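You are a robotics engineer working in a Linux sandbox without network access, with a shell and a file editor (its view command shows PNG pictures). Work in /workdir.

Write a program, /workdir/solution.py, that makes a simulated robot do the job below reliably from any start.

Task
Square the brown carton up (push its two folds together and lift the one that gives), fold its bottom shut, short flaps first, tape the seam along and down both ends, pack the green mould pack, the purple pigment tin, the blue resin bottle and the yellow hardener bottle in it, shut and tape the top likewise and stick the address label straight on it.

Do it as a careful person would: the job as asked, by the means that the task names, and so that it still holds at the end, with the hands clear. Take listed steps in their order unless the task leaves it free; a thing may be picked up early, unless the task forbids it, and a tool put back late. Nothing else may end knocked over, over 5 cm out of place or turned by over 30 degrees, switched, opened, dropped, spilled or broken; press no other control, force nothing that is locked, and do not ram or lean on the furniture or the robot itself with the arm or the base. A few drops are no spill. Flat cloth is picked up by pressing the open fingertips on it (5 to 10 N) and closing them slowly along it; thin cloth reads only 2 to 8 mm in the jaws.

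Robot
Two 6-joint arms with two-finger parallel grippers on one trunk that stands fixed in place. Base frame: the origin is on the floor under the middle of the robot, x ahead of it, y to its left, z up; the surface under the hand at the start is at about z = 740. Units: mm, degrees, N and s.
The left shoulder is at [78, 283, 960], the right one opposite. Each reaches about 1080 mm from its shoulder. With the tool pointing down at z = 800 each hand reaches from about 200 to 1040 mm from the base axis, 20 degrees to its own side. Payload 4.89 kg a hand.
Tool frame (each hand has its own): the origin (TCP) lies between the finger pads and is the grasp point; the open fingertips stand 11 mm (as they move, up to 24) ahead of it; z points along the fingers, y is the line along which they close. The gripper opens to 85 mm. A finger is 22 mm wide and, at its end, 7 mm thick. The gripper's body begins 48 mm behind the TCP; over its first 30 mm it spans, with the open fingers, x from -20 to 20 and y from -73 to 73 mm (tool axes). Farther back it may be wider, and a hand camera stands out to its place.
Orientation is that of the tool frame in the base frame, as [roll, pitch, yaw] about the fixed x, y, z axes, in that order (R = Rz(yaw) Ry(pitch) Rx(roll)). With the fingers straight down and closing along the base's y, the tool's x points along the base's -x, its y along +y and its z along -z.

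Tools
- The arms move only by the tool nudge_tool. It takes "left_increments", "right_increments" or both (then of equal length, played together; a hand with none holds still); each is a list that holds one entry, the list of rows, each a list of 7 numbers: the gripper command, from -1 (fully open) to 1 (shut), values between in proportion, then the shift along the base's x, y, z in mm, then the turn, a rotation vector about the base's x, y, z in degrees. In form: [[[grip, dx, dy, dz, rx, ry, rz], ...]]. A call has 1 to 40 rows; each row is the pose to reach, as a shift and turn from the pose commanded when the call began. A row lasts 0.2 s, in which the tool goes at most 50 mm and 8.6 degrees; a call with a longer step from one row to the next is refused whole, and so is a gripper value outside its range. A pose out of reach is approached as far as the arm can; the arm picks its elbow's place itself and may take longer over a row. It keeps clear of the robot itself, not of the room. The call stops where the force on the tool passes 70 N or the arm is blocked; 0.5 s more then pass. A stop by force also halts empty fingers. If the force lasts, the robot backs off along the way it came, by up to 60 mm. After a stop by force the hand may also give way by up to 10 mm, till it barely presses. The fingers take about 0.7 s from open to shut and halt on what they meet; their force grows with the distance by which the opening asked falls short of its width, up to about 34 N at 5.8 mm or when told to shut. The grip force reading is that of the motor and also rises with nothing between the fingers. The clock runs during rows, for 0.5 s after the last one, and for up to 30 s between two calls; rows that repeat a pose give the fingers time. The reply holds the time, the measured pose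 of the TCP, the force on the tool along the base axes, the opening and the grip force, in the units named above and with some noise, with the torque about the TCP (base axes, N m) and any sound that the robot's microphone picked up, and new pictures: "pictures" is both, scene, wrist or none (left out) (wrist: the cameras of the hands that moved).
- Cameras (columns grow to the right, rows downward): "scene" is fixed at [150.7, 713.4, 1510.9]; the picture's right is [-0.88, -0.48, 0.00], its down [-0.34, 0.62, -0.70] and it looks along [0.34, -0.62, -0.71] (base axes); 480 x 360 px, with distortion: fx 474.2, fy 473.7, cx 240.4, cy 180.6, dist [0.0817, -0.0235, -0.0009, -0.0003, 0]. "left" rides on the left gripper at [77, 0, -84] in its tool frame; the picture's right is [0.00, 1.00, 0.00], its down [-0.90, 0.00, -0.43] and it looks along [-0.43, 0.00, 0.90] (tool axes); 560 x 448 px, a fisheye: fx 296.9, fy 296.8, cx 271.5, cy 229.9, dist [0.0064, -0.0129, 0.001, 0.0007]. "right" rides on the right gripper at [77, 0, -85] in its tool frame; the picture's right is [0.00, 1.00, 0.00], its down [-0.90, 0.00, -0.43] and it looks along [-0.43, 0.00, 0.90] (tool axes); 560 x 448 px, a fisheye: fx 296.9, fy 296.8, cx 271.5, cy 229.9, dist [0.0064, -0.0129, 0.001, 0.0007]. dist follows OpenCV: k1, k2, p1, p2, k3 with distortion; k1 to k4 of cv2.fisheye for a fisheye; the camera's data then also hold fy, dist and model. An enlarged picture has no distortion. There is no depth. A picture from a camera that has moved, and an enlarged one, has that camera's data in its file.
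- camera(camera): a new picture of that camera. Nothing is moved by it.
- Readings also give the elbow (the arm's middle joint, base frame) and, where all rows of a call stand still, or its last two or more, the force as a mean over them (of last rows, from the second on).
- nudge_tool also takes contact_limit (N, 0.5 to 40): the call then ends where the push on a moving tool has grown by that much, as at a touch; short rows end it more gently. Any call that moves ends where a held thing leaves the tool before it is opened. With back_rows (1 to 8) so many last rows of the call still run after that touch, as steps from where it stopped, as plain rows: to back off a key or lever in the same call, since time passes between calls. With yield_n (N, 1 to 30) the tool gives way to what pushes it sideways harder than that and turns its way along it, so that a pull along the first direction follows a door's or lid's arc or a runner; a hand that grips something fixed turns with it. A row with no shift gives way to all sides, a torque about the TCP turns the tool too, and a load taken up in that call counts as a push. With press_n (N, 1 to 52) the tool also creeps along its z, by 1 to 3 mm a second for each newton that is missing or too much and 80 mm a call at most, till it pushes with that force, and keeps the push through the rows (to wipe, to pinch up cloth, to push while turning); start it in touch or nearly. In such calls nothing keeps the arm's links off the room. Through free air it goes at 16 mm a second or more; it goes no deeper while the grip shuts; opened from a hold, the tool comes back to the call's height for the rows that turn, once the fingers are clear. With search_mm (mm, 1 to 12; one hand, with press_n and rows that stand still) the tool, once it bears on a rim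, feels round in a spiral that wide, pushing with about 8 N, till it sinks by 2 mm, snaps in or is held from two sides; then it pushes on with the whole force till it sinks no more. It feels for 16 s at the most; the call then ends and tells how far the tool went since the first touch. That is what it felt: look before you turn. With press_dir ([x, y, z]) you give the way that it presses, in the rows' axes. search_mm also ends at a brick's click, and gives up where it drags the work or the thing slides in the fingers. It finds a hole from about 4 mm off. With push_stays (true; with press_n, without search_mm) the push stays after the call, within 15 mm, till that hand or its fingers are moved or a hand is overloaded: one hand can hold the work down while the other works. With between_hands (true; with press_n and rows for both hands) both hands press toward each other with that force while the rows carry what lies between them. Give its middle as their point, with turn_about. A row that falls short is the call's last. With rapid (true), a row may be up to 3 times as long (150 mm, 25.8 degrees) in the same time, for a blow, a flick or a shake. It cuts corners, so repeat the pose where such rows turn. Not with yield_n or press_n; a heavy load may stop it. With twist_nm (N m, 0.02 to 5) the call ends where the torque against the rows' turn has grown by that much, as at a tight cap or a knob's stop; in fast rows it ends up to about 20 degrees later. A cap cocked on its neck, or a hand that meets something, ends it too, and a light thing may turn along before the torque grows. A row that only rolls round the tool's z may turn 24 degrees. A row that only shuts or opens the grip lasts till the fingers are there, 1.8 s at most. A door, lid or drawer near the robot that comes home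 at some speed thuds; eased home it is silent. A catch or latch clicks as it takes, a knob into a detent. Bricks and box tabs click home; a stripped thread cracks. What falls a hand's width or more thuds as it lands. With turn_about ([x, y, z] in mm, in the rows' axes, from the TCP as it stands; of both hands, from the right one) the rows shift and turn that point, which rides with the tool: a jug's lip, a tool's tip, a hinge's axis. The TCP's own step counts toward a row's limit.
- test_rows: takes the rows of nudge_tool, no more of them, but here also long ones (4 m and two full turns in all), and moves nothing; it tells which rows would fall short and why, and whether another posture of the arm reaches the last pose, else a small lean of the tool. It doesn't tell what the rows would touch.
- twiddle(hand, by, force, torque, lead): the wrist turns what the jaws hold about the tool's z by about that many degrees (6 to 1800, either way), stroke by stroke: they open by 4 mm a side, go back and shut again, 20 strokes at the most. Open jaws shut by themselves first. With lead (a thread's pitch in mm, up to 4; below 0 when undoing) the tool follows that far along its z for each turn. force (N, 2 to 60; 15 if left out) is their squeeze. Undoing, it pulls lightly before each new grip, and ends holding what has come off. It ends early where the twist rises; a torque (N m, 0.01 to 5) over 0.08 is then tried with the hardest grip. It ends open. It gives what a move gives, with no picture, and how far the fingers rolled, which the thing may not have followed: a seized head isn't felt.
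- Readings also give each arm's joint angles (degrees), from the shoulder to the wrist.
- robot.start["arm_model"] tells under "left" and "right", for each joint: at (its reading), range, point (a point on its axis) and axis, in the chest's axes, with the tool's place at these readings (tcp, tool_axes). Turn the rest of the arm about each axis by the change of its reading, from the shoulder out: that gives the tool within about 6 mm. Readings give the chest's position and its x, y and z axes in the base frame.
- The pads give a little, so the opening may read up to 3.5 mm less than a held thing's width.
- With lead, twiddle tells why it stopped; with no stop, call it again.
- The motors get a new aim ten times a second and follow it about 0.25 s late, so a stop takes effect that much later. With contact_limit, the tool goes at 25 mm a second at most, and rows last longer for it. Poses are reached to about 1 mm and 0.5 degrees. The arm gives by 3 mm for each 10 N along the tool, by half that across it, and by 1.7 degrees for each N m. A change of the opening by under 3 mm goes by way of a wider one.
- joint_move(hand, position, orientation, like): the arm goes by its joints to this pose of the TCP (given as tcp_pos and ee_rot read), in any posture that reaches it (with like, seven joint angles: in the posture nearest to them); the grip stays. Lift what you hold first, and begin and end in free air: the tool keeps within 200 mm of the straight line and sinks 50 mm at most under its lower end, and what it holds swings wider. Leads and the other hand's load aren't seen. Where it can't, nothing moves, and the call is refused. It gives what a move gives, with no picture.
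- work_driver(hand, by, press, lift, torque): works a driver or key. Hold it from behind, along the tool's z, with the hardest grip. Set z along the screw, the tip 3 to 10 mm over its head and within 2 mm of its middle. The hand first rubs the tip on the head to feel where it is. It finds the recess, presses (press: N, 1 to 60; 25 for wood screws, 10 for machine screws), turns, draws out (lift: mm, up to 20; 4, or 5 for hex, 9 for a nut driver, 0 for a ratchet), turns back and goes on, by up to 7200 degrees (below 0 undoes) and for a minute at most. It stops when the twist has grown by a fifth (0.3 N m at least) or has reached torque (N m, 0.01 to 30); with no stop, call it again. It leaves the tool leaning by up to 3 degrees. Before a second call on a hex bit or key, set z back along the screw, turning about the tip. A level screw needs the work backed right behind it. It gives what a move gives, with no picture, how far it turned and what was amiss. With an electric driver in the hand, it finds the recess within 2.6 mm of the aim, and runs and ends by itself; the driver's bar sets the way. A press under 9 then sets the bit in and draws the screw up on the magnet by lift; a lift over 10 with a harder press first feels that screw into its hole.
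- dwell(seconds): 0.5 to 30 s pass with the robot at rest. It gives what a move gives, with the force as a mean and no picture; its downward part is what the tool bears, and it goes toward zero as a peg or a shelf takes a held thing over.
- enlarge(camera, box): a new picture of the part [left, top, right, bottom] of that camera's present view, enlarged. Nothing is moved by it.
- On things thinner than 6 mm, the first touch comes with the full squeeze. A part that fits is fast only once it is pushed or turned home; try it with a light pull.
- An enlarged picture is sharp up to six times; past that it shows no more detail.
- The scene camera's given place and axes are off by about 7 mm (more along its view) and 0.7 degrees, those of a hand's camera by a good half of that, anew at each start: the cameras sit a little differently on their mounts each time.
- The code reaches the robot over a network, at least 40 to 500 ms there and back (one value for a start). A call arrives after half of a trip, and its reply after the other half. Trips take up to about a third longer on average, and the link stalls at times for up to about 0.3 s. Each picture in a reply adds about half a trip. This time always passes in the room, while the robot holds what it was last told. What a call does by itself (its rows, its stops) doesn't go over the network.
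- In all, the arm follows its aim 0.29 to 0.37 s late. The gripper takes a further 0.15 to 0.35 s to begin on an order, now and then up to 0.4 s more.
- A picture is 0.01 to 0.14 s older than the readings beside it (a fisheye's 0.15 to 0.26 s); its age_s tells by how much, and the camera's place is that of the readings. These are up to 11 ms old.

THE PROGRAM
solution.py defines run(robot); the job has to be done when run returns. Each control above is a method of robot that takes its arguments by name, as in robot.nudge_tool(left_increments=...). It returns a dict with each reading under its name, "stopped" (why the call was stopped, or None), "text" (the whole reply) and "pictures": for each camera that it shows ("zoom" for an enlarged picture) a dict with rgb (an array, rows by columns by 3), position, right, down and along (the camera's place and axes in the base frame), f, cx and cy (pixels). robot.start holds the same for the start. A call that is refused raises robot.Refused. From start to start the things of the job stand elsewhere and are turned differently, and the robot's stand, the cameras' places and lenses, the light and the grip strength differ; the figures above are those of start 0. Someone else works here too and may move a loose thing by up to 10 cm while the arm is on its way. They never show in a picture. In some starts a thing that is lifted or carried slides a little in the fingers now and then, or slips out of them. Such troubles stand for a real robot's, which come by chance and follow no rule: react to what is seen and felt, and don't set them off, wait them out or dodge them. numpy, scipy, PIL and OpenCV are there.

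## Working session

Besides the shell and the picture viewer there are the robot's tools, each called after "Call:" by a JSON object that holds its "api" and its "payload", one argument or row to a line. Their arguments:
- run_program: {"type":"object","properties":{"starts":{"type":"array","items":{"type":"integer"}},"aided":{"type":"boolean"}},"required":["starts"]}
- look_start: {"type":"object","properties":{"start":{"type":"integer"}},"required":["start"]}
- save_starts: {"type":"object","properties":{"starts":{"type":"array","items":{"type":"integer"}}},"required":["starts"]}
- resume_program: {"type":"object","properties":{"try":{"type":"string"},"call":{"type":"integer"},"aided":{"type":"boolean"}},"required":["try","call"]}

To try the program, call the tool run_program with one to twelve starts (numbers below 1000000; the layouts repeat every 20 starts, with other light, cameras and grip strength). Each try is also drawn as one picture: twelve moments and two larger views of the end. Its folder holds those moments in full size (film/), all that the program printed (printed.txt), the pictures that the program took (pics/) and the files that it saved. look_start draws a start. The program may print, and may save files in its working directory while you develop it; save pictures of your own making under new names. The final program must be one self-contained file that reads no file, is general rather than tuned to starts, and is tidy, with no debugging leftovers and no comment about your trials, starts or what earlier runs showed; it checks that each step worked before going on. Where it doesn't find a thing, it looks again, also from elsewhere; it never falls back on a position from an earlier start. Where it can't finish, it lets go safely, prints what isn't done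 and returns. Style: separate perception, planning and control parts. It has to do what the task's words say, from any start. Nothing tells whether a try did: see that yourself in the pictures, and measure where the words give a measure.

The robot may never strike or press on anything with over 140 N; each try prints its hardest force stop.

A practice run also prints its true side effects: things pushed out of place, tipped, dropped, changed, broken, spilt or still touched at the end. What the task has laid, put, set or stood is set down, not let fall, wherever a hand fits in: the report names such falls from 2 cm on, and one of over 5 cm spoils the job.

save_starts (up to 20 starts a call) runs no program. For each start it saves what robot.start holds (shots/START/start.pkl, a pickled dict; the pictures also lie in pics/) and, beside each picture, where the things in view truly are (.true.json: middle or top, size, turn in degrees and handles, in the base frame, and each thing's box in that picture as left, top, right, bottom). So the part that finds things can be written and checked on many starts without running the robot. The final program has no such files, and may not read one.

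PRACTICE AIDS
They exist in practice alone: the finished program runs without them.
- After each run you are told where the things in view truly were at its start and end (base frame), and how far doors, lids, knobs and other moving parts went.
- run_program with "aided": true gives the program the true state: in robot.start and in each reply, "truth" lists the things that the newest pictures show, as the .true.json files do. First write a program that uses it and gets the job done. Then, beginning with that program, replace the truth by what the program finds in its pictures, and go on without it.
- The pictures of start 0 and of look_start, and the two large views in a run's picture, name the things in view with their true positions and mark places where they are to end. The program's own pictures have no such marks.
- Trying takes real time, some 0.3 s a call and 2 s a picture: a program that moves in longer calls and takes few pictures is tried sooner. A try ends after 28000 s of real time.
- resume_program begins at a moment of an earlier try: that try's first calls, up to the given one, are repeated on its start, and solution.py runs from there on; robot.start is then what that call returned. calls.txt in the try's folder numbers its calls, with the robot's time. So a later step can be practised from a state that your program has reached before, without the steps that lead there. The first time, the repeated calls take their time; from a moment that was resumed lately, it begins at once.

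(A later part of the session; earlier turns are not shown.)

```bash
cd /workdir && sed -n 520,620p work.py; cat dev.py; cat fake.py; cat lg.sh ed.py sn.py
```

```text
        grip = find_grip(self.lookout.snap(["right"])[0], self.arms.pose("right"))
        require(grip is not None, "the gun does not sit right in the hand")
        self.arms.loads["right"] = carried(grip.inverse(), GUN_BALLS)
        return grip

    def return_gun(self, pick):
        arms, bench = self.arms, self.bench
        self.go_to(Motion({"right": 22}, arms.loads, down={"right": [pick.grip + 170 * Z, pick.grip]}))
        droop = (pick.gun @ self.gun_grip()).apart(pick.grip)[1]
        way = pivoting(pick, np.linspace(droop + 3, 0, 4))
        arms.move({"right": [way[0] + 20 * Z]}, speed=100)
        arms.move({"right": way}, speed=50, hold=2)
        del arms.loads["right"]
        arms.grip("right", 60)
        arms.shift("right", 130 * Z)
        bench.taken.remove("gun")
        bench.gun = pick.gun

    def hold_down(self, hold):
        for pose, opening in hold[1:]:
            self.arms.move({"left": [pose]}, speed=50, openings={"left": opening}, hold=3 * (pose is hold[-1][0]))
        self.arms.press("left", 12)

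    def lay_strip(self):
        """Runs one strip of tape up the far end, along the seam and down the near end."""
        arms, bench, route, grip = self.arms, self.bench, tape_route(), self.gun_grip()
        first, middle, last = self.approach("carton", lambda obstacles: plan_taping(bench.carton, grip, obstacles))
        roller = Roller(arms, bench.carton, grip)
        self.hold_down(first.hold)
        bench.carton = bench.carton.changed(upper=SHUT)
        arms.move({"right": [roller.pose(*route["near"][1])]})
        roller.run_over(route["up"])
        roller.roll(route["corner"])
        roller.run_over(route["held"])
        arms.shift("left", 60 * Z)
        arms.travel({"left": plan_rest("left", arms.aim["left"], middle, bench.obstacles())}, bench.obstacles())
        roller.run_over(route["free"])
        arms.travel({"left": last.hold[3][0] + 40 * Z}, bench.obstacles(), {"left": 44})
        arms.settle(["left"])
        self.hold_down(last.hold[-3:])
        roller.roll(route["edge"] + route["hop"])
        roller.run_over(route["down"])
        roller.cut(route["cut"])
        arms.move({"right": [roller.pose(*station) for station in route["off"]]}, speed=60)
        arms.shift("left", 70 * Z)

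    def tape(self):
        bench = self.bench
        for _ in range(3):
            self.clear(sparing(lambda *without: plan_taping(bench.carton, USUAL_GRIP, bench.obstacles("carton", "gun", *without))))
            pick = self.take_gun()
            self.lay_strip()
            self.return_gun(pick)
            if self.lookout.taped() > 0.85 or True:
                return
        raise Failed("the tape does not stick all along")

    # ---------------------------------------------------------------- the label

    def label(self):
        arms, bench = self.arms, self.bench
        peel = self.approach("label", lambda obstacles: plan_peeling(bench.label, obstacles))
        arms.move(peel["near"])
        arms.move(peel["pinch"], speed=50, hold=1)
        arms.grip("right", 0)
        arms.loads["right"] = np.array([(y, 0, z, 12) for y in (-16, 16) for z in (35, 60, 85, 105)], float)
        bench.taken.add("label")
        arms.move(peel["draw"], speed=25)
        arms.move(peel["up"], speed=120)
        self.lookout.snap(["right"])
        lay = plan_labelling(bench.carton, peel.roll, bench.obstacles("carton"))
        self.go_to(lay)
        self.lookout.snap(HANDS)
        arms.move(lay["lay"], speed=40, hold=1)
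        arms.move({"left": lay["press"]["left"]})
        arms.touch("left", -20 * Z, 6)
        del arms.loads["right"]
        arms.grip("right", 16)
        arms.move({"right": lay["out"]["right"]}, speed=30)
        arms.shift("left", 30 * Z)
        arms.travel({"right": Frame((450, -330, 1100), DOWN)}, bench.obstacles())
        for x in (-33, 0, 33):
            arms.move({"left": [lay.dab(x, 25), lay.dab(x, 8)]})
            arms.touch("left", -20 * Z, 6)
            arms.shift("left", 25 * Z)
        arms.shift("left", 50 * Z)
        label = self.lookout.search(lay.place.p, lambda pictures: find_stuck_label(pictures, lay.place), "label on the carton")
        require(abs(wrap(label.yaw - lay.place.yaw, 180)) < 8, "the label is crooked")


def run(robot):
    job = Job(robot)
    steps = job.steps()
    for k, (name, step) in enumerate(steps):
        try:
            step()
        except (Failed, robot.Refused) as trouble:
            print(f"Stopped because {trouble}. Not done: {'; '.join(name for name, _ in steps[k:])}.")
            break
"""dev harness: logs every call, keeps pictures with the truth, lets the truth overrule wrong perception"""
import sys,time,pickle,traceback,os
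import work
from work import *
np.set_printoptions(precision=1,suppress=True,linewidth=200)
LOG=None; TR={}; STATE=dict(n=0,step='',job=None)
def log(*a):
    global LOG
    LOG=LOG or open('log.txt','w'); print(*a,file=LOG,flush=True)
def carton_truth(T):
    o=[]
    for t in T:
        if t['name']=='brown carton': o.append('C%s y%.0f t%.0f'%(np.array(t['centre']),t['yaw'],t['tilt']))
        elif 'brown carton' in t['name'] and 'now' in t: o.append('%s=%.0f'%(''.join(w[:2] for w in t['name'].split()[2:]),t['now']))
    return ' '.join(sorted(o))
def slim(b):
    return b and dict(flat=b.flat,gun=b.gun,label=b.label,goods={i.name:f for i,f in b.goods.items()},carton=b.carton,taken={str(t) for t in b.taken})
class Spy:
    def __init__(s,robot): s.r=robot; s.start=robot.start; s.Refused=robot.Refused; s.keep(robot.start,'start')
    def keep(s,r,where):
        job=STATE['job']; T=r.get('truth') or []
        for t in T:
            old=TR.get(t['name'])
            if old and 'centre' in t and 'brown' not in t['name'] and (norm(vec(*old['centre'])-t['centre'])>4 or abs(old.get('tilt',0)-t.get('tilt',0))>5): log('   ** moved',t['name'],old['centre'],'->',t['centre'],'yaw',old.get('yaw'),t.get('yaw'),'tilt',t.get('tilt'))
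            TR[t['name']]=t
        STATE['seen']={t['name']:t for t in T}
        if T: log('   truth',carton_truth(T))
        o=dict(r); o['pictures']={k:{**p,'rgb':cv2.imencode('.png',p['rgb'])[1]} for k,p in r['pictures'].items()}
        os.makedirs('snaps',exist_ok=True)
        pickle.dump(dict(reply=o,where=where,step=STATE['step'],bench=job and slim(job.bench),loads=job and dict(job.arms.loads),cameras=job and job.lookout.cameras),open('snaps/%03d.pkl'%STATE['n'],'wb'))
    def __getattr__(s,name):
        def call(**k):
            aim=dict(STATE['job'].arms.aim); r=getattr(s.r,name)(**k); STATE['n']+=1
            def e(h): return 'e%s'%(np.array(r[h+'_tcp_pos'])-aim[h].p-k[h+'_increments'][0][-1][1:4]).round(1) if h+'_increments' in k and not r['stopped'] else ''
            st=[f for f in traceback.extract_stack() if f.filename.endswith('work.py') and f.name not in('follow','move','<lambda>','run')]
            where='.'.join(f.name for f in st[-4:])+':%d'%max([f.lineno for f in st[-2:]] or [0])
            hs=[h for h in HANDS if h+'_increments' in k] or HANDS
            log('%d t%.0f %s'%(STATE['n'],r['clock'],where),*['%s%s%s F%s o%.1f'%(h[0],np.array(r[h+'_tcp_pos']).round().astype(int),e(h),np.array(r.get(h+'_mean force',r[h+'_ft_force'])),r[h+'_opening']) for h in hs],
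                ('STOP '+r['stopped'][:70]) if r['stopped'] else '',('HEARD '+r['heard']) if r.get('heard') else '','UNREACH '+r['text'][-300:] if 'out of reach' in r['text'] else '')
            if r.get('pictures'): s.keep(r,where)
            return r
        return call
def true_pose(bench,thing,T):
    if thing=='gun': t=T.get('red tape gun'); return t and Frame(t['centre'],rz(t['yaw']))
    if thing=='label': t=T.get('address label'); return t and on_table(*t['centre'][:2],t['yaw']+90)
    if thing in GOODS: t=T.get(thing.name); return t and on_table(*t['centre'][:2],bench.goods[thing].yaw+wrap(t['yaw']-bench.goods[thing].yaw,90)*thing.square)
    t=T.get('brown carton')
    if t is None: return None
    if bench.carton is None: return on_table(*t['centre'][:2],t['yaw']+90)@Frame((0,-62,0))
    return true_carton(bench.carton,t).frame
def true_carton(c,t):
    k=min((1,3),key=lambda k:norm(c.wall(k)@(1.75,0,0)-t['centre'])); w=c.wall(k)
    if abs(w.R[2,0])<.5: yaw=wrap(t['yaw']-heading(w.R[:,0]),90) if abs(w.R[2,1])<.5 else 0
    else: yaw=wrap(t['yaw']-heading(w.R[:,1]),90)
    c=c.changed(frame=moved(c.frame,(0,0,yaw)))
    return c.changed(frame=c.frame+(t['centre']-c.wall(k)@(1.75,0,0))*(1,1,0))
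def install(overrule):
    find=Lookout.find
    def find2(s,thing,pictures):
        t0=time.process_time(); got=find(s,thing,pictures); true=true_pose(s.bench,thing,STATE['seen']); known=s.bench.pose(thing)
        def err(a,b): return 'None' if a is None or b is None else '%s %.1f'%((a.p-b.p)[:2],wrap(rotvec(a.R@b.R.T)[2],90)*(thing not in GOODS[1:]))
        log('   find',thing,'got-true',err(got,true),'| known-true',err(known,true),'| got-known',err(got,known),'%.1fs'%(time.process_time()-t0))
        if overrule and true is not None and (got is None or norm((got.p-true.p)[:2])>5): log('   !! OVERRULED'); return true
        return got
    Lookout.find=find2
    def wrapf(name,fmt):
        f=getattr(work,name)
        def g(*a,**k):
            r=f(*a,**k); log('   '+name,fmt(r,*a)); return r
        setattr(work,name,g)
    wrapf('place_carton',lambda r,*a:'%s yaw %.1f score %.2f upper %s'%(r[0].frame.p,r[0].frame.yaw,r[1],r[0].upper))
    wrapf('find_skew',lambda r,*a:'%s yaw %.1f skew %.1f score %.2f'%(r[0].frame.p,r[0].frame.yaw,r[0].skew,r[1]))
    wrapf('find_tape',lambda r,*a:r)
    wrapf('find_grip',lambda r,*a:r and '%s %.1f'%(r.p,rotvec(r.R@leaning(0).T)[1]))
    wrapf('find_stuck_label',lambda r,p,place:r and '%s %.1f'%(place.inverse()@r.p,wrap(r.yaw-place.yaw,180)))
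    def crease(s,kind):
        s.lookout.snap(HANDS); s.arms.wait(STATE.get('dwell',10) if kind==SHORT else 10); s.lookout.snap(HANDS)
    Job.crease=crease
    ap=Job.approach
    def approach(s,thing,*a):
        m=ap(s,thing,*a); log('   approached',thing,'margin %.0f'%m.margin); return m
    Job.approach=approach
def play(robot,overrule=True,first=0,last=99,state=None,patch=None):
    STATE['dwell']=(8,16,30)[int(robot.start['left_tcp_pos'][0])%3]; log('dwell',STATE['dwell']); install(overrule); robot=Spy(robot); job=STATE['job']=Job(robot)
    if patch: patch(job)
    if state:
        S=pickle.load(open(state,'rb')); b=S['bench']; names={i.name:i for i in GOODS}
        b.goods={names[i.name]:f for i,f in b.goods.items()}; b.taken={names.get(str(t),t) for t in b.taken}
        job.bench=job.lookout.bench=b; job.lookout.cameras=S['cameras']; vars(job).update(S['job']); job.arms.openings=S['openings']; job.arms.settle(HANDS,hold=3); first=S['k']
    for k,(name,step) in list(enumerate(job.steps()))[first:last]:
        STATE['step']=name; log('=====',k,name,'after call',STATE['n'])
        if job.bench:
            job.bench.fixed[0].view.results={}
            pickle.dump(dict(k=k,bench=job.bench,cameras=job.lookout.cameras,openings=job.arms.openings,job={a:v for a,v in vars(job).items() if a not in('arms','lookout','bench')}),open('state%d.pkl'%k,'wb'))
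        try: step()
        except Exception as e:
            log('FAILED',name,repr(e),traceback.format_exc()); print('FAILED',name,repr(e)[:200]); break
    else: print('ALL DONE')
    print('clock',job.arms.reply['clock'],'calls',STATE['n'])
    try: job.lookout.snap(HANDS)
    except Exception: pass
"""dry run of the control code on a kinematic stand-in"""
import sys,time,pickle; sys.path.insert(0,'/workdir')
import work
from work import *
from tb import true_bench,why
from scipy.spatial.transform import Rotation
class Robot:
    def dwell(s,seconds): s.t+=seconds; return s.last
    class Refused(Exception): pass
    def __init__(s,n):
        s.start=pickle.load(open(f'/workdir/shots/{n}/start.pkl','rb')); s.P={h:tool_pose(s.start,h) for h in HANDS}; s.w={h:85 for h in HANDS}; s.t=0; s.n=0; s.pics=0
    def nudge_tool(s,pictures=None,contact_limit=None,**k):
        s.n+=1
        for key,rows in k.items():
            h=key.split('_')[0]; rows=np.array(rows[0]); assert 1<=len(rows)<=40
            prev=np.zeros(7)
            for r in rows:
                assert norm(r[1:4]-prev[1:4])<=50 and Frame(R=turn(r[4:])).apart(Frame(R=turn(prev[4:])))[1]<=8.6; prev=r
            s.P[h]=Frame(s.P[h].p+r[1:4],turn(r[4:])@s.P[h].R); s.w[h]=max((1-r[0])*42.5,0); s.pics+=bool(pictures)
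        s.t+=len(rows)*.2+.8
        o={'stopped':'touch' if contact_limit==3 else None,'text':'','heard':'snap','pictures':{}}
        for h in HANDS: o.update({h+'_tcp_pos':s.P[h].p,h+'_ee_rot':Rotation.from_matrix(s.P[h].R).as_euler('xyz',degrees=True),h+'_opening':s.w[h],h+'_ft_force':[0,0,12]})
        s.last=o; return o
def soft(c,m):
    if not c and 'room' in m: print('   !!',m)
work.require=soft
def bench_of(n):
    try:
        b=pickle.load(open(f'/workdir/v/bench{n}.pkl','rb')); b.goods={it:b.goods[it.name] for it in GOODS}; return b
    except FileNotFoundError: return true_bench(n)
g0=Job.grasp
def go(n):
    r=Robot(n); b=bench_of(n)
    def survey(s): s.bench=b; s.arms.move({h:[p] for h,p in plan_survey(vec(0,0,0))[-1].items()}); return b
    Lookout.survey=survey; Lookout.refresh=lambda s,p:None; Lookout.find=lambda s,t,p:s.bench.pose(t); Lookout.snap=lambda s,h:(s.arms.settle(h,pictures='wrist'),[None])[1]
    work.find_skew=lambda p,c:(c,1); work.find_flaps=lambda p,c,w:c; work.place_carton=lambda p,c,*a:(c,1); work.find_tape=lambda p,c:[1,1,1]
    work.find_grip=lambda *a:USUAL_GRIP; work.find_stuck_label=lambda p,pl:pl
    Arms.width=lambda s,h:s.want if s.reply[h+'_opening']<1 else s.reply[h+'_opening']; g=Job.grasp
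    def grasp(s,t,p,w,*l): s.arms.want=w; return g0(s,t,p,w,*l)
    Job.grasp=grasp; Arms.want=85; Job.start_opening=lambda s,m:([s.arms.move(m[k]) for k in('down','squeeze','open')],6)[1]
    Roller.bear=lambda s,st,t:s.roll([st],3)
    Arms.touch=lambda s,h,by,l=3:s.shift(h,unit(by)*8)
    job=Job(r); t=time.time(); out=[]
    ap=Job.approach
    def approach(s,thing,*a):
        m=ap(s,thing,*a); out.append('%s%.0f'%(str(thing)[:2],m.margin))
        if m.margin<5: print('   ',thing,why(m,s.bench.obstacles(thing)),s.bench.pose(thing).p,s.top_spot.p)
        return m
    Job.approach=approach
    try:
        for name,step in job.steps(): step(); out.append('|')
    except Failed as e:
        import traceback; out.append('FAILED %s: %s %s'%(name,e,[f.name+':%d'%f.lineno for f in traceback.extract_tb(e.__traceback__)][1:]))
    Job.approach=ap
    print(n,*['%.0f,%.0f,%.0f'%(*p.p[:2],p.yaw) for p in (job.bottom_spot,job.top_spot) if p],'sim %.0f calls %d pics %d cpu %.0f'%(r.t,r.n,r.pics,time.time()-t),' '.join(out),flush=True); return job
if __name__=='__main__':
    for n in sys.argv[1:]: go(int(n))
#!/bin/bash
# lg.sh RUN FROM TO : compact log between two call numbers
awk -v a=$2 -v b=$3 '/^[0-9]+ t/{n=$1} n>=a&&n<=b' runs/$1/log.txt | grep -v "travel:\|snap.settle\|   truth $\|^  File\|^    [a-z~^]" | sed -E 's/^([0-9]+ t[0-9]+) ([a-z_]+\.)*([a-z_]+\.[a-z_]+:[0-9]+)/\1 \3/; s/stopped in row ([0-9]+) \((.)[a-z]+ hand\): the (.{12}).{0,34}/\1\2 \3/; s/ +/ /g; s/\[ /[/g; s/ ..tofl=-?0//g; s/ ..bofl=-?0//g' | cut -c1-${4:-170}
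def sub(f,a,b,n=1):
    s=open(f).read(); assert s.count(a)>=1,(f,a); assert n==0 or s.count(a)==n,(f,a,s.count(a)); open(f,'w').write(s.replace(a,b))
def between(f,a,b,new):
    s=open(f).read(); assert s.count(a)==1,(a,s.count(a)); i=s.index(a); j=s.index(b,i+1) if b else len(s); open(f,'w').write(s[:i]+new+s[j:])
"""load snaps of a run"""
import pickle,sys,glob
from work import *
from sv import save,tile
np.set_printoptions(precision=2,suppress=True,linewidth=200)
def snap(run,n):
    S=pickle.load(open(f'/workdir/runs/{run}/snaps/{n:03d}.pkl','rb')); r=S['reply']
    for p in r['pictures'].values(): p['rgb']=cv2.imdecode(p['rgb'],1)
    S['pics']=(S['cameras'] or Cameras()).pictures(r,S['loads']); S['T']={t['name']:t for t in r.get('truth') or []}
    return S
def snaps(run,where=''):
    for f in sorted(glob.glob(f'/workdir/runs/{run}/snaps/*.pkl')):
        S=pickle.load(open(f,'rb'))
        if where in S['where']+' '+S['step']: yield f.split('/')[-3],int(f[-7:-4])
def bright(im): return np.clip(im*(150/np.percentile(im,80)),0,255)
if __name__=='__main__':
    run=sys.argv[1]; ims=[]
    for n in sys.argv[2:]:
        h=n[-1] if n[-1] in 'lr' else ''
        for p in snap(run,int(n.rstrip('lr')))['pics']:
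            if p.hand.startswith(h):
                im=bright(p.rgb).astype(np.uint8); cv2.putText(im,n.rstrip('lr')+p.hand[0],(5,20),0,.7,(255,255,0),2); ims.append(im)
    save('v/a.png',tile(ims,min(len(ims),3 if len(ims)!=4 else 2)))
```

```bash
cd /workdir && sed -n 1,340p plan.py
```

```text
from base import *

# ================================================================ planning: room for the arms

ROOMY, TIGHT = 20.0, 6.0


def densify(paths, step, angle):
    """Waypoints of one or both hands, filled in evenly and in step."""
    dense = {hand: [path[0]] for hand, path in paths.items()}
    for k in range(1, len(next(iter(paths.values())))):
        count = max(max(d / step, a / angle) for d, a in (path[k - 1].apart(path[k]) for path in paths.values()))
        count = max(1, int(np.ceil(count - 1e-6)))
        for hand, path in paths.items():
            dense[hand] += [path[k - 1].toward(path[k], i / count) for i in range(1, count)] + [path[k]]
    return dense


class Motion:
    """Waypoints of one or both hands in named stages, with the jaws' openings and what the hands carry."""

    def __init__(self, openings, loads=None, **stages):
        self.openings, self.loads, self.stages = openings, loads or {}, stages
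        self.paths = {hand: [pose for stage in stages.values() for pose in stage[hand]] for hand in openings}
        self.start = {hand: path[0] for hand, path in self.paths.items()}
        self.freight = np.zeros((0, 4))

    def __getitem__(self, stage):
        return self.stages[stage]

    def sweeps(self):
        dense = densify(self.paths, 40, 15)
        return {hand: Sweep(hand, path, self.openings[hand], self.loads.get(hand)) for hand, path in dense.items()}

    def ease(self):
        between = [ball_gap(a.balls, b.balls) for a, b in itertools.combinations(self.sweeps.values(), 2)]
        return 2 * min([sweep.ease() for sweep in self.sweeps.values()] + between)

    @property
    def balls(self):
        return np.vstack([sweep.links(3).reshape(-1, 4) for sweep in self.sweeps.values()] + [self.freight])

    def room(self, obstacles):
        return balls_to(self.balls, obstacles, min(self.ease, 45)) if self.ease > 0 else self.ease


def roomiest(motions, obstacles, enough=ROOMY):
    motion, room = best_of(motions, lambda motion: motion.room(obstacles), enough)
    motion.margin = room
    return motion


class Series(list):
    """Motions that follow one another."""

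    @property
    def margin(self):
        return min(motion.margin for motion in self)

    @property
    def balls(self):
        return np.vstack([motion.balls for motion in self])

    @property
    def start(self):
        return self[0].start

    @property
    def openings(self):
        return self[0].openings


def sparing(planner):
    """A plan that keeps clear of the goods if there is room for one, else one that takes no notice of them.

    A planner's arguments name the things that it may disregard."""
    plan = planner()
    return plan if plan.margin >= 12 else max(plan, planner(*GOODS), key=lambda option: option.margin)


def thin_out(paths, step=47.0, angle=8.3):
    """Resamples paths evenly, leaving out their start."""
    count = len(next(iter(paths.values())))
    lengths = [max(max(d / step, a / angle) for d, a in (path[k].apart(path[k + 1]) for path in paths.values())) for k in range(count - 1)]
    marks = np.concatenate([[0], np.cumsum(np.maximum(lengths, 1e-6))])
    places = np.interp(np.linspace(0, marks[-1], int(marks[-1]) + 2), marks, np.arange(count)).clip(0, count - 1 - 1e-9)[1:]
    return {hand: [path[int(s)].toward(path[int(s) + 1], s % 1) for s in places] for hand, path in paths.items()}


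def joint_line(hand, start, end):
    """Poses along a straight line in joint space."""
    q0, q1 = (joints_for(hand, pose.p, pose.R) for pose in (start, end))
    p, R, _ = arm_at(hand, q0 + (q1 - q0) * np.linspace(0, 1, 13)[1:-1, None])
    return [start, *map(Frame, p, R), end]


def straight_line(hand, start, end):
    return [start.toward(end, part) for part in np.linspace(0, 1, 13)]


def plan_travel(starts, goals, openings, loads, obstacles):
    """A way through free air; a hand without a goal stands still. Returns None if there is none."""
    def motion(paths):
        count = len(next(iter(paths.values())))
        return Motion(openings, loads, way={hand: paths.get(hand, [starts[hand]] * count) for hand in HANDS})

    first, last = (motion({hand: [poses[hand]] for hand in goals}) for poses in (starts, goals))
    if last.ease <= 0:
        return None
    wanted = min(32.0, first.room(obstacles), last.room(obstacles)) - 2
    rises = ((0, 0), (60, 60), (0, 120), (120, 0), (140, 140), (0, 240), (240, 0), (240, 240))
    ways = (motion({hand: [starts[hand], *line(hand, starts[hand] + rise * Z, goal + fall * Z), goal] for hand, goal in goals.items()})
            for rise, fall in rises for line in (straight_line, joint_line))
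    way = roomiest(ways, obstacles, wanted)
    return thin_out({hand: way.paths[hand] for hand in goals}) if way.margin >= min(wanted, 10.0) else None


def plan_trip(starts, goals, openings, loads, obstacles):
    """Ways that bring hands to their goals: both at once, or else in turn, or else by way of poses at the sides."""
    wide = {hand: Frame((420, 620 * SIDE[hand], 1100), DOWN) for hand in HANDS}
    trips = [[goals]] + [[{hand: goals[hand]} for hand in order] for order in itertools.permutations(goals) if len(goals) > 1]
    trips += [[{hand: wide[hand]}, {OTHER[hand]: goals[OTHER[hand]]}, {hand: goals.get(hand, wide[hand])}] for hand in HANDS if OTHER[hand] in goals]
    for trip in trips + [[wide, goals]]:
        ways, poses = [], dict(starts)
        for leg in trip:
            ways.append(plan_travel(poses, leg, openings, loads, obstacles))
            poses.update(leg)
            if ways[-1] is None:
                break
        else:
            return ways
    raise Failed("there is no free way for the hands")


def plan_rest(hand, present, busy, obstacles):
    """A pose in which a hand is out of the way of the other's motions; its present one if that will do."""
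    def room(pose):
        sweep = Sweep(hand, [pose], 85)
        return min(sweep.gap(obstacles) + 50, ball_gap(sweep.balls, busy.balls[None]))

    poses = [Frame((x, y * SIDE[hand], 1100), DOWN) for x, y in ((480, 330), (450, 480), (420, 620), (330, 760), (150, 860))]
    return best_of([present, *poses], room, 90)[0]


def viewpoint(eye, target, facing, above=8):
    """Tool pose that puts the hand's camera at `eye`, with the target a little above the picture's middle.

    `facing` is the heading from the camera toward the fingers."""
    along, ahead = unit(target - eye), level(facing)
    right = unit(np.cross(ahead + Z * dot(ahead, along), along))
    return Frame(eye, np.column_stack([right, np.cross(along, right), along]) @ rx(-above)) @ EYE.inverse()


def plan_survey(shift):
    """Poses from which the two hands look over the whole bench."""
    stations = (((330, 270, 1230), (520, 200), 0), ((560, 420, 1220), (600, 130), -70), ((680, 300, 1230), (560, 180), -130),
                ((620, 400, 1180), (620, 250), -20), ((470, 50, 1160), (470, 50), -20), ((420, 330, 1160), (760, 220), 10))

    def pose(hand, eye, target, facing):
        mirror = vec(1, SIDE[hand], 1)
        return viewpoint((eye + shift) * mirror, vec(*target, TABLE) * mirror, facing * SIDE[hand])

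    return [{"left": pose("left", *stations[i]), "right": pose("right", *stations[j])} for i, j in enumerate((0, 1, 2, 4, 3, 5))]


def plan_look(hand, target, bearing, obstacles, reaches=(230, 170, 110), rise=290):
    """A pose from which a hand looks down on a point, from about a bearing."""
    def pose(bearing, reach, twist):
        return viewpoint(target + reach * level(bearing) + rise * Z, target, bearing + 180 + twist)

    return roomiest((Motion({hand: 85}, view={hand: [pose(bearing + off, reach, twist)]})
                     for reach in reaches for off in (0, 12, -12, 25, -25) for twist in (0, 30, -30)), obstacles, 40).start[hand]


def plan_end_looks(carton, obstacles):
    """Poses from which the left hand sees the carton's far end and the right hand its near end."""
    return {hand: plan_look(hand, carton.wall(wall) @ (25 * Z), carton.wall(wall).yaw + 20, obstacles, (140, 115, 90), 200)
            for hand, wall in zip(HANDS, (0, 2))}


# ================================================================ planning: making up the carton


SLIDE = 125.0  # how far the carton slides toward the lifting hand as it opens


def squaring(flat, holder, lifter, height):
    """One hand backs the fold that stays down, the other squeezes the rising fold and lifts it past upright."""
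    def hold(y, z, tilt=8):
        return flat @ fingertip(vec(0, STAYING_FOLD + y, z + 0.6), rz(90) @ leaning(tilt), 40, -1)

    def lift(y, z):
        return flat @ fingertip(vec(0, RISING_FOLD + y, z + 0.6 + height * np.interp(z, (20, 60), (1, 0))), rz(90) @ leaning(-8), 40, 1)

    def arc(angle, radius, lead=0):
        return lift(130 - SLIDE * (1 - cos(min(angle, 90))) - radius * cos(angle) + lead, 4 + radius * sin(angle))

    def backing(angle, squeeze):
        tilt = np.interp(angle, (55, 107), (8, 42))
        z = 0.6 + 22 * sin(tilt) + np.interp(angle, (60, 100), (0, 4))
        wall = (z - 4) / np.tan(np.radians(angle)) if angle > 65 else 0
        return hold(1 - SLIDE * (1 - cos(min(angle, 90))) - squeeze + np.interp(angle, (60, 90), (0, 2)) - wall, z, tilt)

    def rising(steps):
        return {holder: [backing(*step) for step in steps],
                lifter: [arc(angle, np.interp(angle, (30, 70, 90, 107), (134, 132, 130, 129)), squeeze) for angle, squeeze in steps]}

    last, out = backing(107, 0), flat.R[:, 1]
    aside = Frame(last.p + 130 * out + 220 * Z, hold(0, 0, 25).R)
    motion = Motion({holder: 40, lifter: 40},
                    down={holder: [hold(9, 100), hold(9, 14)], lifter: [lift(-9, 100), lift(-9, 14)]},
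                    squeeze={holder: [hold(y, 3.6) for y in (9, 1, -11)], lifter: [lift(y, 8) for y in (-9, -1, 11)]},
                    open=rising([(8, 11), (14, 10), (20, 7), (30, 3)]),
                    rise=rising([(40, 1)] + [(angle, 0) for angle in (50, 60, 70, 80, 90, 99, 107)]),
                    hand_over={holder: [last, last + 7 * out + 14 * Z, last + 30 * out + 70 * Z, aside], lifter: [arc(110, 128, 1)] * 4},
                    over={holder: [aside] * 3, lifter: [arc(116, 129, 4), arc(123, 130, 8), arc(129, 131, 10)]},
                    press={holder: [aside], lifter: [arc(142, 131, 10)]},
                    back={holder: [aside] * 6, lifter: [arc(125, 131, 8), arc(115, 132, 6), arc(105, 133, 4), arc(95, 135, 2), arc(88, 150), arc(88, 190)]})
    motion.holder, motion.lifter, motion.freight = holder, lifter, squared(flat).hull().balls(4) + (0, 0, 0, -4)
    return motion


def plan_squaring(flat, obstacles, height=0.0):
    """`height` raises the place at which the lifting fingers meet their fold."""
    return roomiest((squaring(flat, hand, OTHER[hand], height) for hand in HANDS), obstacles)


def squared(flat):
    """The carton as it lies after squaring, described from its bottom."""
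    return Carton(flat @ Frame((0, 78 - SLIDE, HALF[LONG] + BOARD), ry(-90) @ rz(90)))


def plan_drag(flat, goal, obstacles):
    """The open fingertips of one hand press on the flat carton and slide it."""
    places = [flat.toward(goal, part) for part in (0.25, 0.5, 0.75, 1)]

    def dragging(hand, yaw):
        grip = fingertip(vec(0, 0, 9), rz(yaw) @ DOWN, 85)
        motion = Motion({hand: 85}, down={hand: [flat @ grip + 110 * Z, flat @ grip + 12 * Z]},
                        slide={hand: [place @ grip for place in places]}, up={hand: [goal @ grip + 110 * Z]})
        motion.hand, motion.freight = hand, np.vstack([flat_block(place).balls(2) for place in places[1:]])
        return motion

    return roomiest((dragging(hand, yaw) for hand in HANDS for yaw in (0, 90, -90)), obstacles)


def plan_flat_place(bench, enough=8):
    """The flat carton's place if it can be squared and taken up there, or else the nearest such place to which it can slide."""
    obstacles, rim = bench.obstacles("carton", *GOODS), flat_block(Frame()).balls(2)
    least_gap = min(balls_to(carried(bench.flat, rim), obstacles) - 1, 10)

    def room(goal):
        if min(balls_to(carried(bench.flat.toward(goal, part), rim), obstacles) for part in (0.3, 0.6, 1)) < least_gap:
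            return -np.inf
        margin = plan_squaring(goal, obstacles).margin
        if margin < TIGHT or not bench.supports(goal @ patch((-60, 60), (-150, 150), 0)):
            return min(margin, 0)
        return min(margin, plan_carry(squared(goal), squared(goal), SHORT, obstacles).margin)

    if room(bench.flat) >= enough:
        return bench.flat
    moves = itertools.product(range(-90, 91, 15), range(-90, 91, 15), (0, -12, 12, -24, 24))
    moves = sorted(moves, key=lambda move: np.hypot(*move[:2]) + 3 * abs(move[2]))
    return best_of((moved(bench.flat, move) for move in moves[:400]), room, 18)[0]


class Carry:
    """Both hands squeeze a pair of walls, the left one `wall`, and carry the carton to a new pose."""

    def __init__(self, start, goal, wall, pitch, tilt):
        self.start, self.goal, self.grip = start, goal, Frame(start.frame.p, rz(start.wall(wall).yaw - 90))
        self.end = goal.frame @ start.frame.inverse() @ self.grip
        self.yaw = wrap(heading(self.end.R[:, 1]) - heading(self.grip.R[:, 1]))
        self.roll = rotvec(self.grip.R.T @ rz(-self.yaw) @ self.end.R)[1]
        self.sides = {hand: Frame(R=ry(pitch - self.roll / 2) @ rz(90 * SIDE[hand])) for hand in HANDS}
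        self.touch = fingertip(X * (HALF[wall % 2] + BOARD), leaning(tilt), 60, -1)

    def hands(self, *steps):
        """The hands' poses for poses of the carton, each with the gap to its walls."""
        return {hand: [pose @ side @ (self.touch + gap * X) for pose, gap in steps] for hand, side in self.sides.items()}

    def room_at_ends(self, obstacles):
        sweeps = [Sweep(hand, path, 60) for hand, path in self.hands((self.grip, 16), (self.end, 16)).items()]
        return min(min(2 * sweep.ease(), sweep.gap(obstacles)) for sweep in sweeps)

    def motion(self, height):
        grip, end, hands = self.grip, self.end, self.hands
        hull = self.start.hull()
        hull = Block(grip.inverse() @ hull.frame, 2 * hull.half)
        corners, balls = hull.corners(), hull.balls(6)

        def aloft(part):
            R = rz(self.yaw * part) @ grip.R @ ry(self.roll * part)
            return Frame((*(grip.p + (end.p - grip.p) * part)[:2], max(height, TABLE + 14 - (corners @ R[2]).min())), R)

        flight = [aloft(part) for part in np.linspace(0, 1, 10)] + [end + 6 * Z]
        motion = Motion({hand: 60 for hand in HANDS}, near=hands((grip + 90 * Z, 35), (grip, 16)), squeeze=hands((grip, -3.5)),
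                        carry=hands(*((pose, -3.5) for pose in flight)), down=hands((end - 5 * Z, -3.5)),
                        off=hands((end, 8), (end, 16)), away=hands((end + 110 * Z, 40)))
        motion.freight, motion.goal = np.vstack([carried(pose, balls) for pose in flight[::2]]), self.goal
        return motion


def plan_carry(start, goal, kind, obstacles):
    left = max((kind, kind + 2), key=lambda k: dot(start.wall(k).R[:, 0], vec(0.3, 1, 0)))
    walls = [left] if abs(start.wall(left).R[1, 0]) > 0.5 else [left, (left + 2) % 4]
    carries = [Carry(start, goal, wall, pitch, tilt) for tilt in (25, 35) for wall in walls for pitch in (10, 0, 20, -8, -15, -22, 30)]
    rooms = [min(carry.room_at_ends(obstacles), ROOMY + 5) for carry in carries]
    best = None
    for room, carry in sorted(zip(rooms, carries), key=lambda option: -option[0]):
        if best and (best.margin >= min(room - 1, ROOMY) or room < 0):
            break
        motion = roomiest(map(carry.motion, (0, 900, 955) if room > 0 else (0,)), obstacles, min(room - 1, ROOMY))
        best = motion if best is None or motion.margin > best.margin else best
    return best


def plan_carries(start, routes, kind, obstacles):
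    """The carries along the best of several series of places."""
    def carries(route):
        series = Series()
        for before, after in zip([start, *route], route):
            series.append(plan_carry(before, after, kind, obstacles))
            if series.margin < 0:
                break
        return series

    return best_of(map(carries, routes), lambda series: series.margin, 15)[0]


def plan_standing_up(tube, spot, obstacles):
    """The carries by which the squared carton comes to stand bottom up at the work spot."""
    def standing(place, yaw):
        return Carton(on_table(*place[:2], yaw)).set_down()

    def lying(place, yaw):
        return tube.changed(frame=Frame((*place[:2], tube.frame.p[2]), rz(yaw - tube.frame.yaw) @ tube.frame.R))
```

```bash
cd /workdir && sed -n 340,680p plan.py
```

```text
    side, here = np.sign(sin(tube.frame.yaw)), tube.frame.p
    ends = [standing(spot.p, spot.yaw + half) for half in (0, 180)]
    middles = [(place, side * 90 + yaw) for place in (spot.p, (spot.p + here) / 2, here) for yaw in (0, -20, 20)]
    routes = [[end] for end in ends if abs(wrap(end.frame.yaw - tube.frame.yaw)) < 35]
    routes += [[standing(*middle), end] for middle in middles for end in ends if abs(wrap(middle[1] - tube.frame.yaw)) < 60]
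    routes += [[lying(*middle), standing(*middle), end] for middle in middles[:3] for end in ends]
    return plan_carries(tube, routes, SHORT, obstacles)


def plan_turning_over(carton, spot, obstacles):
    """The two quarter turns that bring the carton's other end up at a spot."""
    start = on_table(*carton.frame.p[:2], carton.frame.yaw)

    def route(way, ahead):
        return [carton.changed(frame=start.toward(spot, part) @ Frame(X * shift, ry(180 * way * part))).set_down() for part, shift in ((0.5, ahead), (1, 0))]

    return plan_carries(carton, (route(way, ahead) for way in (1, -1) for ahead in (25, 0, 55, -30)), LONG, obstacles)


def flap_push(carton, wall, angle, reach, tilt, opening, gap=0):
    """Tool pose whose fingers bear on a flap's outer face, `reach` from its hinge."""
    R, out, along = leaning(tilt), vec(cos(angle), 0, sin(angle)), vec(-sin(angle), 0, cos(angle))
    hinge = Z * HINGE[wall % 2] + out * BOARD
    if angle < -tilt:
        return carton.wall(wall) @ fingertip(hinge + FLAP * along + (FLAP - reach) * R[:, 2] + gap * R[:, 0], R, opening, -1)
    return carton.wall(wall) @ fingertip(hinge + reach * along + out * (gap + 11 * abs(out @ R[:, 0])), R, opening)


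def folding(carton, left):
    """Both hands fold a pair of flaps in, far enough to stay when they spring back."""
    walls, short = {"left": left, "right": (left + 2) % 4}, left % 2 == SHORT
    opening, first = 14 if short else 60, min(carton.upper[list(walls.values())]) - 4

    def poses(angles, gap=0):
        return {hand: [flap_push(carton, wall, angle, 48 if short else np.interp(angle, (30, 84), (50, 40)),
                                 np.interp(angle, *(((60, 120), (15, 10)) if short else ((-40, 0), (42, 30)))), opening, gap)
                       for angle in angles] for hand, wall in walls.items()}

    def raised(stage, up, out):
        return {hand: [path[0] + up * Z + out * carton.wall(walls[hand]).R[:, 0]] for hand, path in stage.items()}

    middle, last, rest = (100, 160, 65) if short else (45, 93, 25)
    first = min(first, rest)
    beside = poses([first], 14)
    return Motion({hand: opening for hand in HANDS}, above=raised(beside, 70, 0 if short else 40), beside=beside,
                  fold=poses([*np.arange(first, middle, 14), middle]), crease=poses(np.linspace(middle, last, 6)[1:]),
                  back=poses(np.linspace(last, rest, 7)[1:]), away=raised(poses([rest]), 100, 40 if short else 70))


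def plan_folding(carton, kind, obstacles):
    return roomiest((folding(carton, left) for left in ((0, 2) if kind == SHORT else (1,))), obstacles)


def splaying(carton):
    """Both hands bend the long flaps outward, out of the way of the packing."""
    def poses(angles, gap=0, rise=0):
        def pose(angle):
            R, inward = leaning(15), vec(-cos(angle), 0, sin(angle))
            return fingertip(Z * (HINGE[LONG] + rise) + 48 * vec(sin(angle), 0, cos(angle)) + inward * (gap + 11 * abs(inward @ R[:, 0])), R, 60)
        return {hand: [carton.wall(wall) @ pose(angle) for angle in angles] for hand, wall in zip(HANDS, (1, 3))}

    return Motion({hand: 60 for hand in HANDS}, above=poses([0], 12, 50), inside=poses([0], 12), bend=poses([0, 15, 30, 45, 60, 75, 90, 100, 110]),
                  back=poses([90, 75, 60]), clear=poses([50], 10), away=poses([50], 10, 80))


# ================================================================ planning: taping

WALL_TILTS, CUT_TILTS = (-5, 58), (50, 44, 38, 33, 28)


def gun_pose(carton, x, z, tilt):
    """The gun with its roller on the seam's line, ready to roll toward -x."""
    R = rz(-90) @ ry(90) @ rz(tilt)
    return carton.frame @ Frame(vec(x, 0, z) - R @ ROLLER, R)


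def tape_route():
    """Stations of the roller: x, z, the gun's tilt, the slope of the surface's normal from upright, the force."""
    wall, top = END + ROLLER_RADIUS, TOP + ROLLER_RADIUS
    first, last = WALL_TILTS

    def along(xs):
        return [(x, top, np.interp(x, (-80, -40, 0, 40, 88), (last, 42, 25, 10, first)), 0, np.interp(x, (-80, -20), (5.5, 9))) for x in xs]

    return dict(near=[(wall + 30, 60, first, 90, 0), (wall + 15, -2, first, 90, 0)],
                up=[(wall, z, first, 90, 4.5) for z in (-2, 10, 22, 34)],
                corner=[(wall, TOP - 6, first, 90, 4.5)] + [(END + 12 * sin(a), TOP + 12 * cos(a), first, a, 4) for a in (90, 60, 30, 0)],
                held=along((88, 72, 56, 40)), free=along((24, 8, -8, -24, -42, -60, -78)), edge=along((-92,)),
                hop=[(x, z, last, 0, 0) for x, z in ((-104, top), (-112, 58), (-116, 46), (-116, 33))],
                down=[(-wall, z, last, -90, 5) for z in (33, 24, 15, 6, -3)],
                cut=[(-wall, -3, tilt, -90, 3.5) for tilt in CUT_TILTS],
                off=[(-wall - 30, -3, 45, -90, 0), (-wall - 40, 70, 45, -90, 0)])


def holding(carton, x, pitch, yaw):
    """The left hand's poses, with its openings, as it comes down on both long flaps and shuts them."""
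    return [(carton.frame @ fingertip(vec(x, 0, z), ry(pitch) @ rz(yaw) @ DOWN, opening), opening)
            for z, opening in ((135, 85), (85, 85), (78, 70), (68, 56), (58, 44), (49, 44))]


def plan_taping(carton, grip, obstacles):
    """The gun's motion, and the left hand's holds at the near and at the far end while it rolls."""
    route, loads = tape_route(), {"right": carried(grip.inverse(), GUN_BALLS)}

    def gun(*stages):
        return [gun_pose(carton, *station[:3]) @ grip for stage in stages for station in route[stage][::2] + route[stage][-1:]]

    def with_hold(path, x, pitch, yaw):
        hold = holding(carton, x, pitch, yaw)
        motion = Motion({"left": 70, "right": 22}, loads, roll={"left": [hold[0][0]] + [hold[-1][0]] * len(path), "right": path[:1] + path})
        motion.hold = hold
        return motion

    def best_hold(path, x, pitches):
        return roomiest((with_hold(path, x, pitch, yaw) for yaw in (0, 180) for pitch in pitches), obstacles)

    return Series([best_hold(gun("near", "up", "corner", "held"), -55, (-10, -20, 0)),
                   roomiest([Motion({"right": 22}, loads, roll={"right": gun("free")})], obstacles),
                   best_hold(gun("off", "cut", "down", "hop", "edge"), 60, (0, 10, -10))])


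def plan_gun_pick(gun, obstacles):
    """The right hand takes the handle with its camera toward the head; the jaws may turn the gun a little."""
    def picking(tilt, skew):
        grip = gun @ Frame(HANDLE, rz(skew) @ leaning(-tilt))
        motion = Motion({"right": 60}, down={"right": [grip + 130 * Z, grip + 45 * Z, grip]})
        motion.hand, motion.gun, motion.grip = "right", gun @ Frame(HANDLE, rz(skew)) - gun.R @ rz(skew) @ HANDLE, grip
        motion.freight = np.vstack([carried(motion.gun + rise * Z, GUN_BALLS) for rise in (0, 40)]) if skew else motion.freight
        return motion

    straight = roomiest((picking(tilt, 0) for tilt in (15, 22, 28, 8)), obstacles)
    if straight.ease >= TIGHT:
        return straight
    return roomiest((picking(tilt, skew) for skew in (0, -7, 7, -14, 14, -20, 20) for tilt in (15, 22, 28)), obstacles, 12)


def pivoting(pick, angles):
    """Tool poses that keep the pick's orientation while the gun pivots in the jaws with its head on the table."""
    tip = vec(141, -18, -GUN_HEIGHT)
    return [Frame(pick.gun @ (tip + ry(angle) @ (HANDLE - tip)), pick.grip.R) for angle in angles]


# ================================================================ planning: goods and label


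def goods_grip(item, tilt):
    return fingertip(Z * (item.height - item.depth + 3), rz(90) @ leaning(-tilt), item.width)


def picking(item, foot, hand, yaw, tilt):
    """The way to an item: from above, along the leaning fingers or, with the greatest lean, nearly level."""
    grip, foot = goods_grip(item, tilt), foot.turned(yaw)
    pose, slope = foot @ grip, np.interp(abs(tilt), (10, 20, 35, 40), (0, 20, 35, 75))
    out = unit(-pose.R[:, 2] * (1, 1, 0))
    shifts = [45 * (out * sin(slope) + Z * cos(slope)) + step * (out * sin(slope / 2) + Z * cos(slope / 2)) for step in (85, 0)]
    motion = Motion({hand: item.width + 16}, down={hand: [pose + shifts[0], pose + shifts[1], pose]})
    motion.hand, motion.grip, motion.foot, motion.tilt = hand, grip, foot, tilt
    motion.freight = np.vstack([item.block(foot + shift).balls() for shift in (shifts[1] / 2, shifts[1], np.mean(shifts, 0))])
    return motion


def plan_pick(item, foot, tilts, obstacles, hands=HANDS):
    def twist(option):
        pose = foot.turned(option[1]) @ goods_grip(item, 0)
        return abs(joints_for(option[0], pose.p, pose.R)[5]) + 400 * (option[0] == "left")

    options = sorted(itertools.product(hands, range(0, 360, 90 if item.square else 15)), key=twist)
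    return roomiest((picking(item, foot, hand, yaw, tilt) for tilt in tilts for hand, yaw in options), obstacles)


def packing_tilt(item):
    return 8 if item.lean else 3


def plan_packing_pick(item, foot, obstacles):
    return plan_pick(item, foot, (packing_tilt(item),), obstacles)


def plan_put(item, carton, hand, obstacles):
    """The way of a held item into the carton; the low ones lean so that they reach its ends."""
    def putting(yaw):
        edge, (x, y) = -np.sign(item.lean) * item.width / 2 * X, item.place
        grip = goods_grip(item, packing_tilt(item))
        way = [carton.frame @ Frame(vec(x * part, y, FLOOR + z) + edge, ry(-item.lean)) @ Frame(-edge, rz(yaw)) @ grip
               for z, part in ((185, 0.5), (60, 0.8), (8, 1))]
        return Motion({hand: item.width + 10}, down={hand: way})

    return roomiest((putting(yaw) for yaw in (0, 180)), obstacles)


def plan_parking(item, pick, bench, spot, busy):
    """The way down to a free place for an item, clear of some motions and good for packing it from there."""
    obstacles, low = bench.obstacles(item), busy.balls
    later, low = bench.obstacles(item, "carton") + upright(spot, SPLAYED).blocks(), low[low[:, 2] - low[:, 3] < TABLE + 140]

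    def room(place):
        block = item.block(place)
        if not bench.supports(block.corners()):
            return -np.inf
        free = min(balls_to(low, [block]), balls_to(block.balls(), obstacles + later[-5:]) - 15)
        if free > TIGHT:
            free = min(free, picking(item, place, pick.hand, 0, pick.tilt).room(obstacles))
        return min(free, picking(item, place, pick.hand, 0, 0).room(later)) if free > TIGHT else free

    moves = itertools.product(range(-400, 401, 20), range(-400, 401, 20), (0, 90, -90))
    moves = sorted(moves, key=lambda move: np.hypot(*move[:2]) + abs(move[2]))
    place, margin = best_of((moved(pick.foot, move) for move in moves), room, 18)
    require(margin > 2, f"there is no room to move the {item} aside")
    return picking(item, place, pick.hand, 0, pick.tilt)


def pinching(slope, roll):
    """Fingers along +x and sloping down, closing across a sheet."""
    return ry(slope - 90) @ rz(roll) @ DOWN


PINCH = 13.0


def plan_peeling(label, obstacles):
    """The right hand pinches the label's free end and draws it off the feeder."""
    def peeling(slope, roll):
        pose = label @ fingertip(vec(PINCH - 50, 0, LABEL_HEIGHT - 1.5 + 10 * sin(slope)), pinching(slope, roll), 0)
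        back = -label.R[:, 0]
        motion = Motion({"right": 30}, near={"right": [pose + 45 * back + 70 * Z, pose + 40 * back]}, pinch={"right": [pose]},
                        draw={"right": [pose + 65 * back + 6 * Z]}, up={"right": [pose + 75 * back + 130 * Z]})
        motion.roll = roll
        return motion

    return roomiest((peeling(slope, roll) for slope in (25, 30, 35, 40) for roll in (90, -90)), obstacles)


def label_place(carton, side=-1):
    return carton.frame @ Frame((0, 33 * side, TOP))


def plan_labelling(carton, roll, obstacles):
    """The right hand lays the label down from its far end; the left one presses it on."""
    def labelling(side, slope, pitch, yaw):
        place, overhang = label_place(carton, side), LABEL_PART - PINCH

        def lay(x, z):
            return place @ fingertip(vec(x, 0, z) - overhang * vec(cos(slope), 0, -sin(slope)), pinching(slope, roll), 0)

        def dab(x, z):
            return place @ fingertip(vec(x, 0, z), ry(pitch) @ rz(yaw) @ DOWN, 20)

        arc = [lay(50 - 66 * cos(angle), 66 * sin(angle)) for angle in (46, 38, 25, 12, 4, 1)]
        out = arc[-1] + place.R @ vec(-26, 0, 4)
        aside = dab(60, 150) + place.R[:, 1] * 100
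        motion = Motion({"left": 20, "right": 16}, lay={"left": [aside] * 7, "right": [lay(0, 110), *arc]},
                        press={"left": [dab(17, 70), dab(17, 8)], "right": arc[-1:] * 2},
                        out={"left": [dab(17, 0)] * 2, "right": [out, out + place.R @ vec(-20, 0, 60)]})
        motion.place, motion.dab = place, dab
        return motion

    return roomiest((labelling(side, slope, pitch, yaw) for side in (-1, 1) for slope in (32, 38)
                     for pitch, yaw in ((10, 180), (0, 180), (10, 0), (20, 180))), obstacles)


# ================================================================ planning: the work spot


def bottom_up(spot, upper=OPEN):
    return Carton(spot, upper).set_down()


def upright(spot, upper=OPEN):
    return Carton(spot, upper, SHUT).set_down()


def closing_steps(bench, carton):
    """Planners for the motions that shut and tape the carton's upper end."""
    folded = carton.changed(upper=FOLDED).blocks()
    return [lambda *without: plan_taping(carton, USUAL_GRIP, bench.obstacles("carton", "gun", *without)),
            lambda *without: plan_gun_pick(bench.gun, bench.obstacles("carton", "gun", *without) + folded),
            lambda *without: plan_folding(carton, SHORT, bench.obstacles("carton", *without)),
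            lambda *without: plan_folding(carton, LONG, bench.obstacles("carton", *without))]


def steps_before_packing(bench, bottom_spot, top_spot):
    return [lambda *without: plan_turning_over(bottom_up(bottom_spot, SHUT), top_spot, bench.obstacles("carton", *without)),
            lambda *without: roomiest([splaying(upright(top_spot))], bench.obstacles("carton", *without)),
            *closing_steps(bench, bottom_up(bottom_spot))]


def steps_at_top_spot(bench, spot):
    return [*closing_steps(bench, upright(spot, SPLAYED)), *steps_before_packing(bench, spot, spot)[:2],
            lambda *without: plan_peeling(bench.label, bench.obstacles("carton", "label", *without) + upright(spot, SHUT).blocks()),
            lambda *without: plan_labelling(upright(spot), 90, bench.obstacles("carton", "label", *without))]


def plan_spot(bench, steps_at, wish):
    """A place on the table near a wished one that has room for some steps, and few goods in the way."""
    order, best = list(range(len(steps_at(wish)))), 0

    def room(spot):
        nonlocal best
        steps, margin = steps_at(spot), np.inf
        for k in list(order):
            margin = min(margin, steps[k](*GOODS).margin)
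            if margin <= best + 0.5:
                order.insert(0, order.pop(order.index(k)))
                return -np.inf
        best = margin
        return margin

    def cost(spot):
        zone = Block(spot @ Frame(10 * X), (290, 290, 100), 40)
        crowd = sum(zone.distance(foot.p) < item.width / 2 for item, foot in bench.goods.items())
        return norm(spot.p - wish.p) + 2.5 * abs(spot.yaw - wish.yaw) + 60 * crowd

    obstacles, outline = bench.obstacles("carton", *GOODS), Block(Frame((0, 0, 50)), (220, 170, 100)).balls(5)
    spots = [on_table(x, y, yaw) for x in range(390, 700, 25) for y in range(-95, 230, 25) for yaw in range(-45, 46, 15)]
    spots = (spot for spot in sorted(spots, key=cost)
             if bench.supports(spot @ patch((-100, 100), (-70, 70))) and balls_to(carried(spot, outline), obstacles) > 0)
    spot, margin = best_of(itertools.islice(spots, 400), room, 14, 200)
    require(margin > 2, "there is no room on the table to work on the carton")
    return spot


def plan_spots(bench):
    """Where the carton's bottom is shut, and where it is packed and its top is shut."""
    top_spot = plan_spot(bench, lambda spot: steps_at_top_spot(bench, spot), on_table(515, 30))
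    return plan_spot(bench, lambda spot: steps_before_packing(bench, spot, top_spot), top_spot), top_spot


def plan_making_up(bench, flat, spot):
    """The motions that bring the flat carton to its place, square it and stand it on the work spot."""
    planners = [lambda *without: plan_squaring(flat, bench.obstacles("carton", *without)),
                lambda *without: plan_standing_up(squared(flat), spot, bench.obstacles("carton", *without))]
    if flat is not bench.flat:
        planners.append(lambda *without: plan_drag(bench.flat, flat, bench.obstacles("carton", *without)))
    return Series(map(sparing, planners))
```

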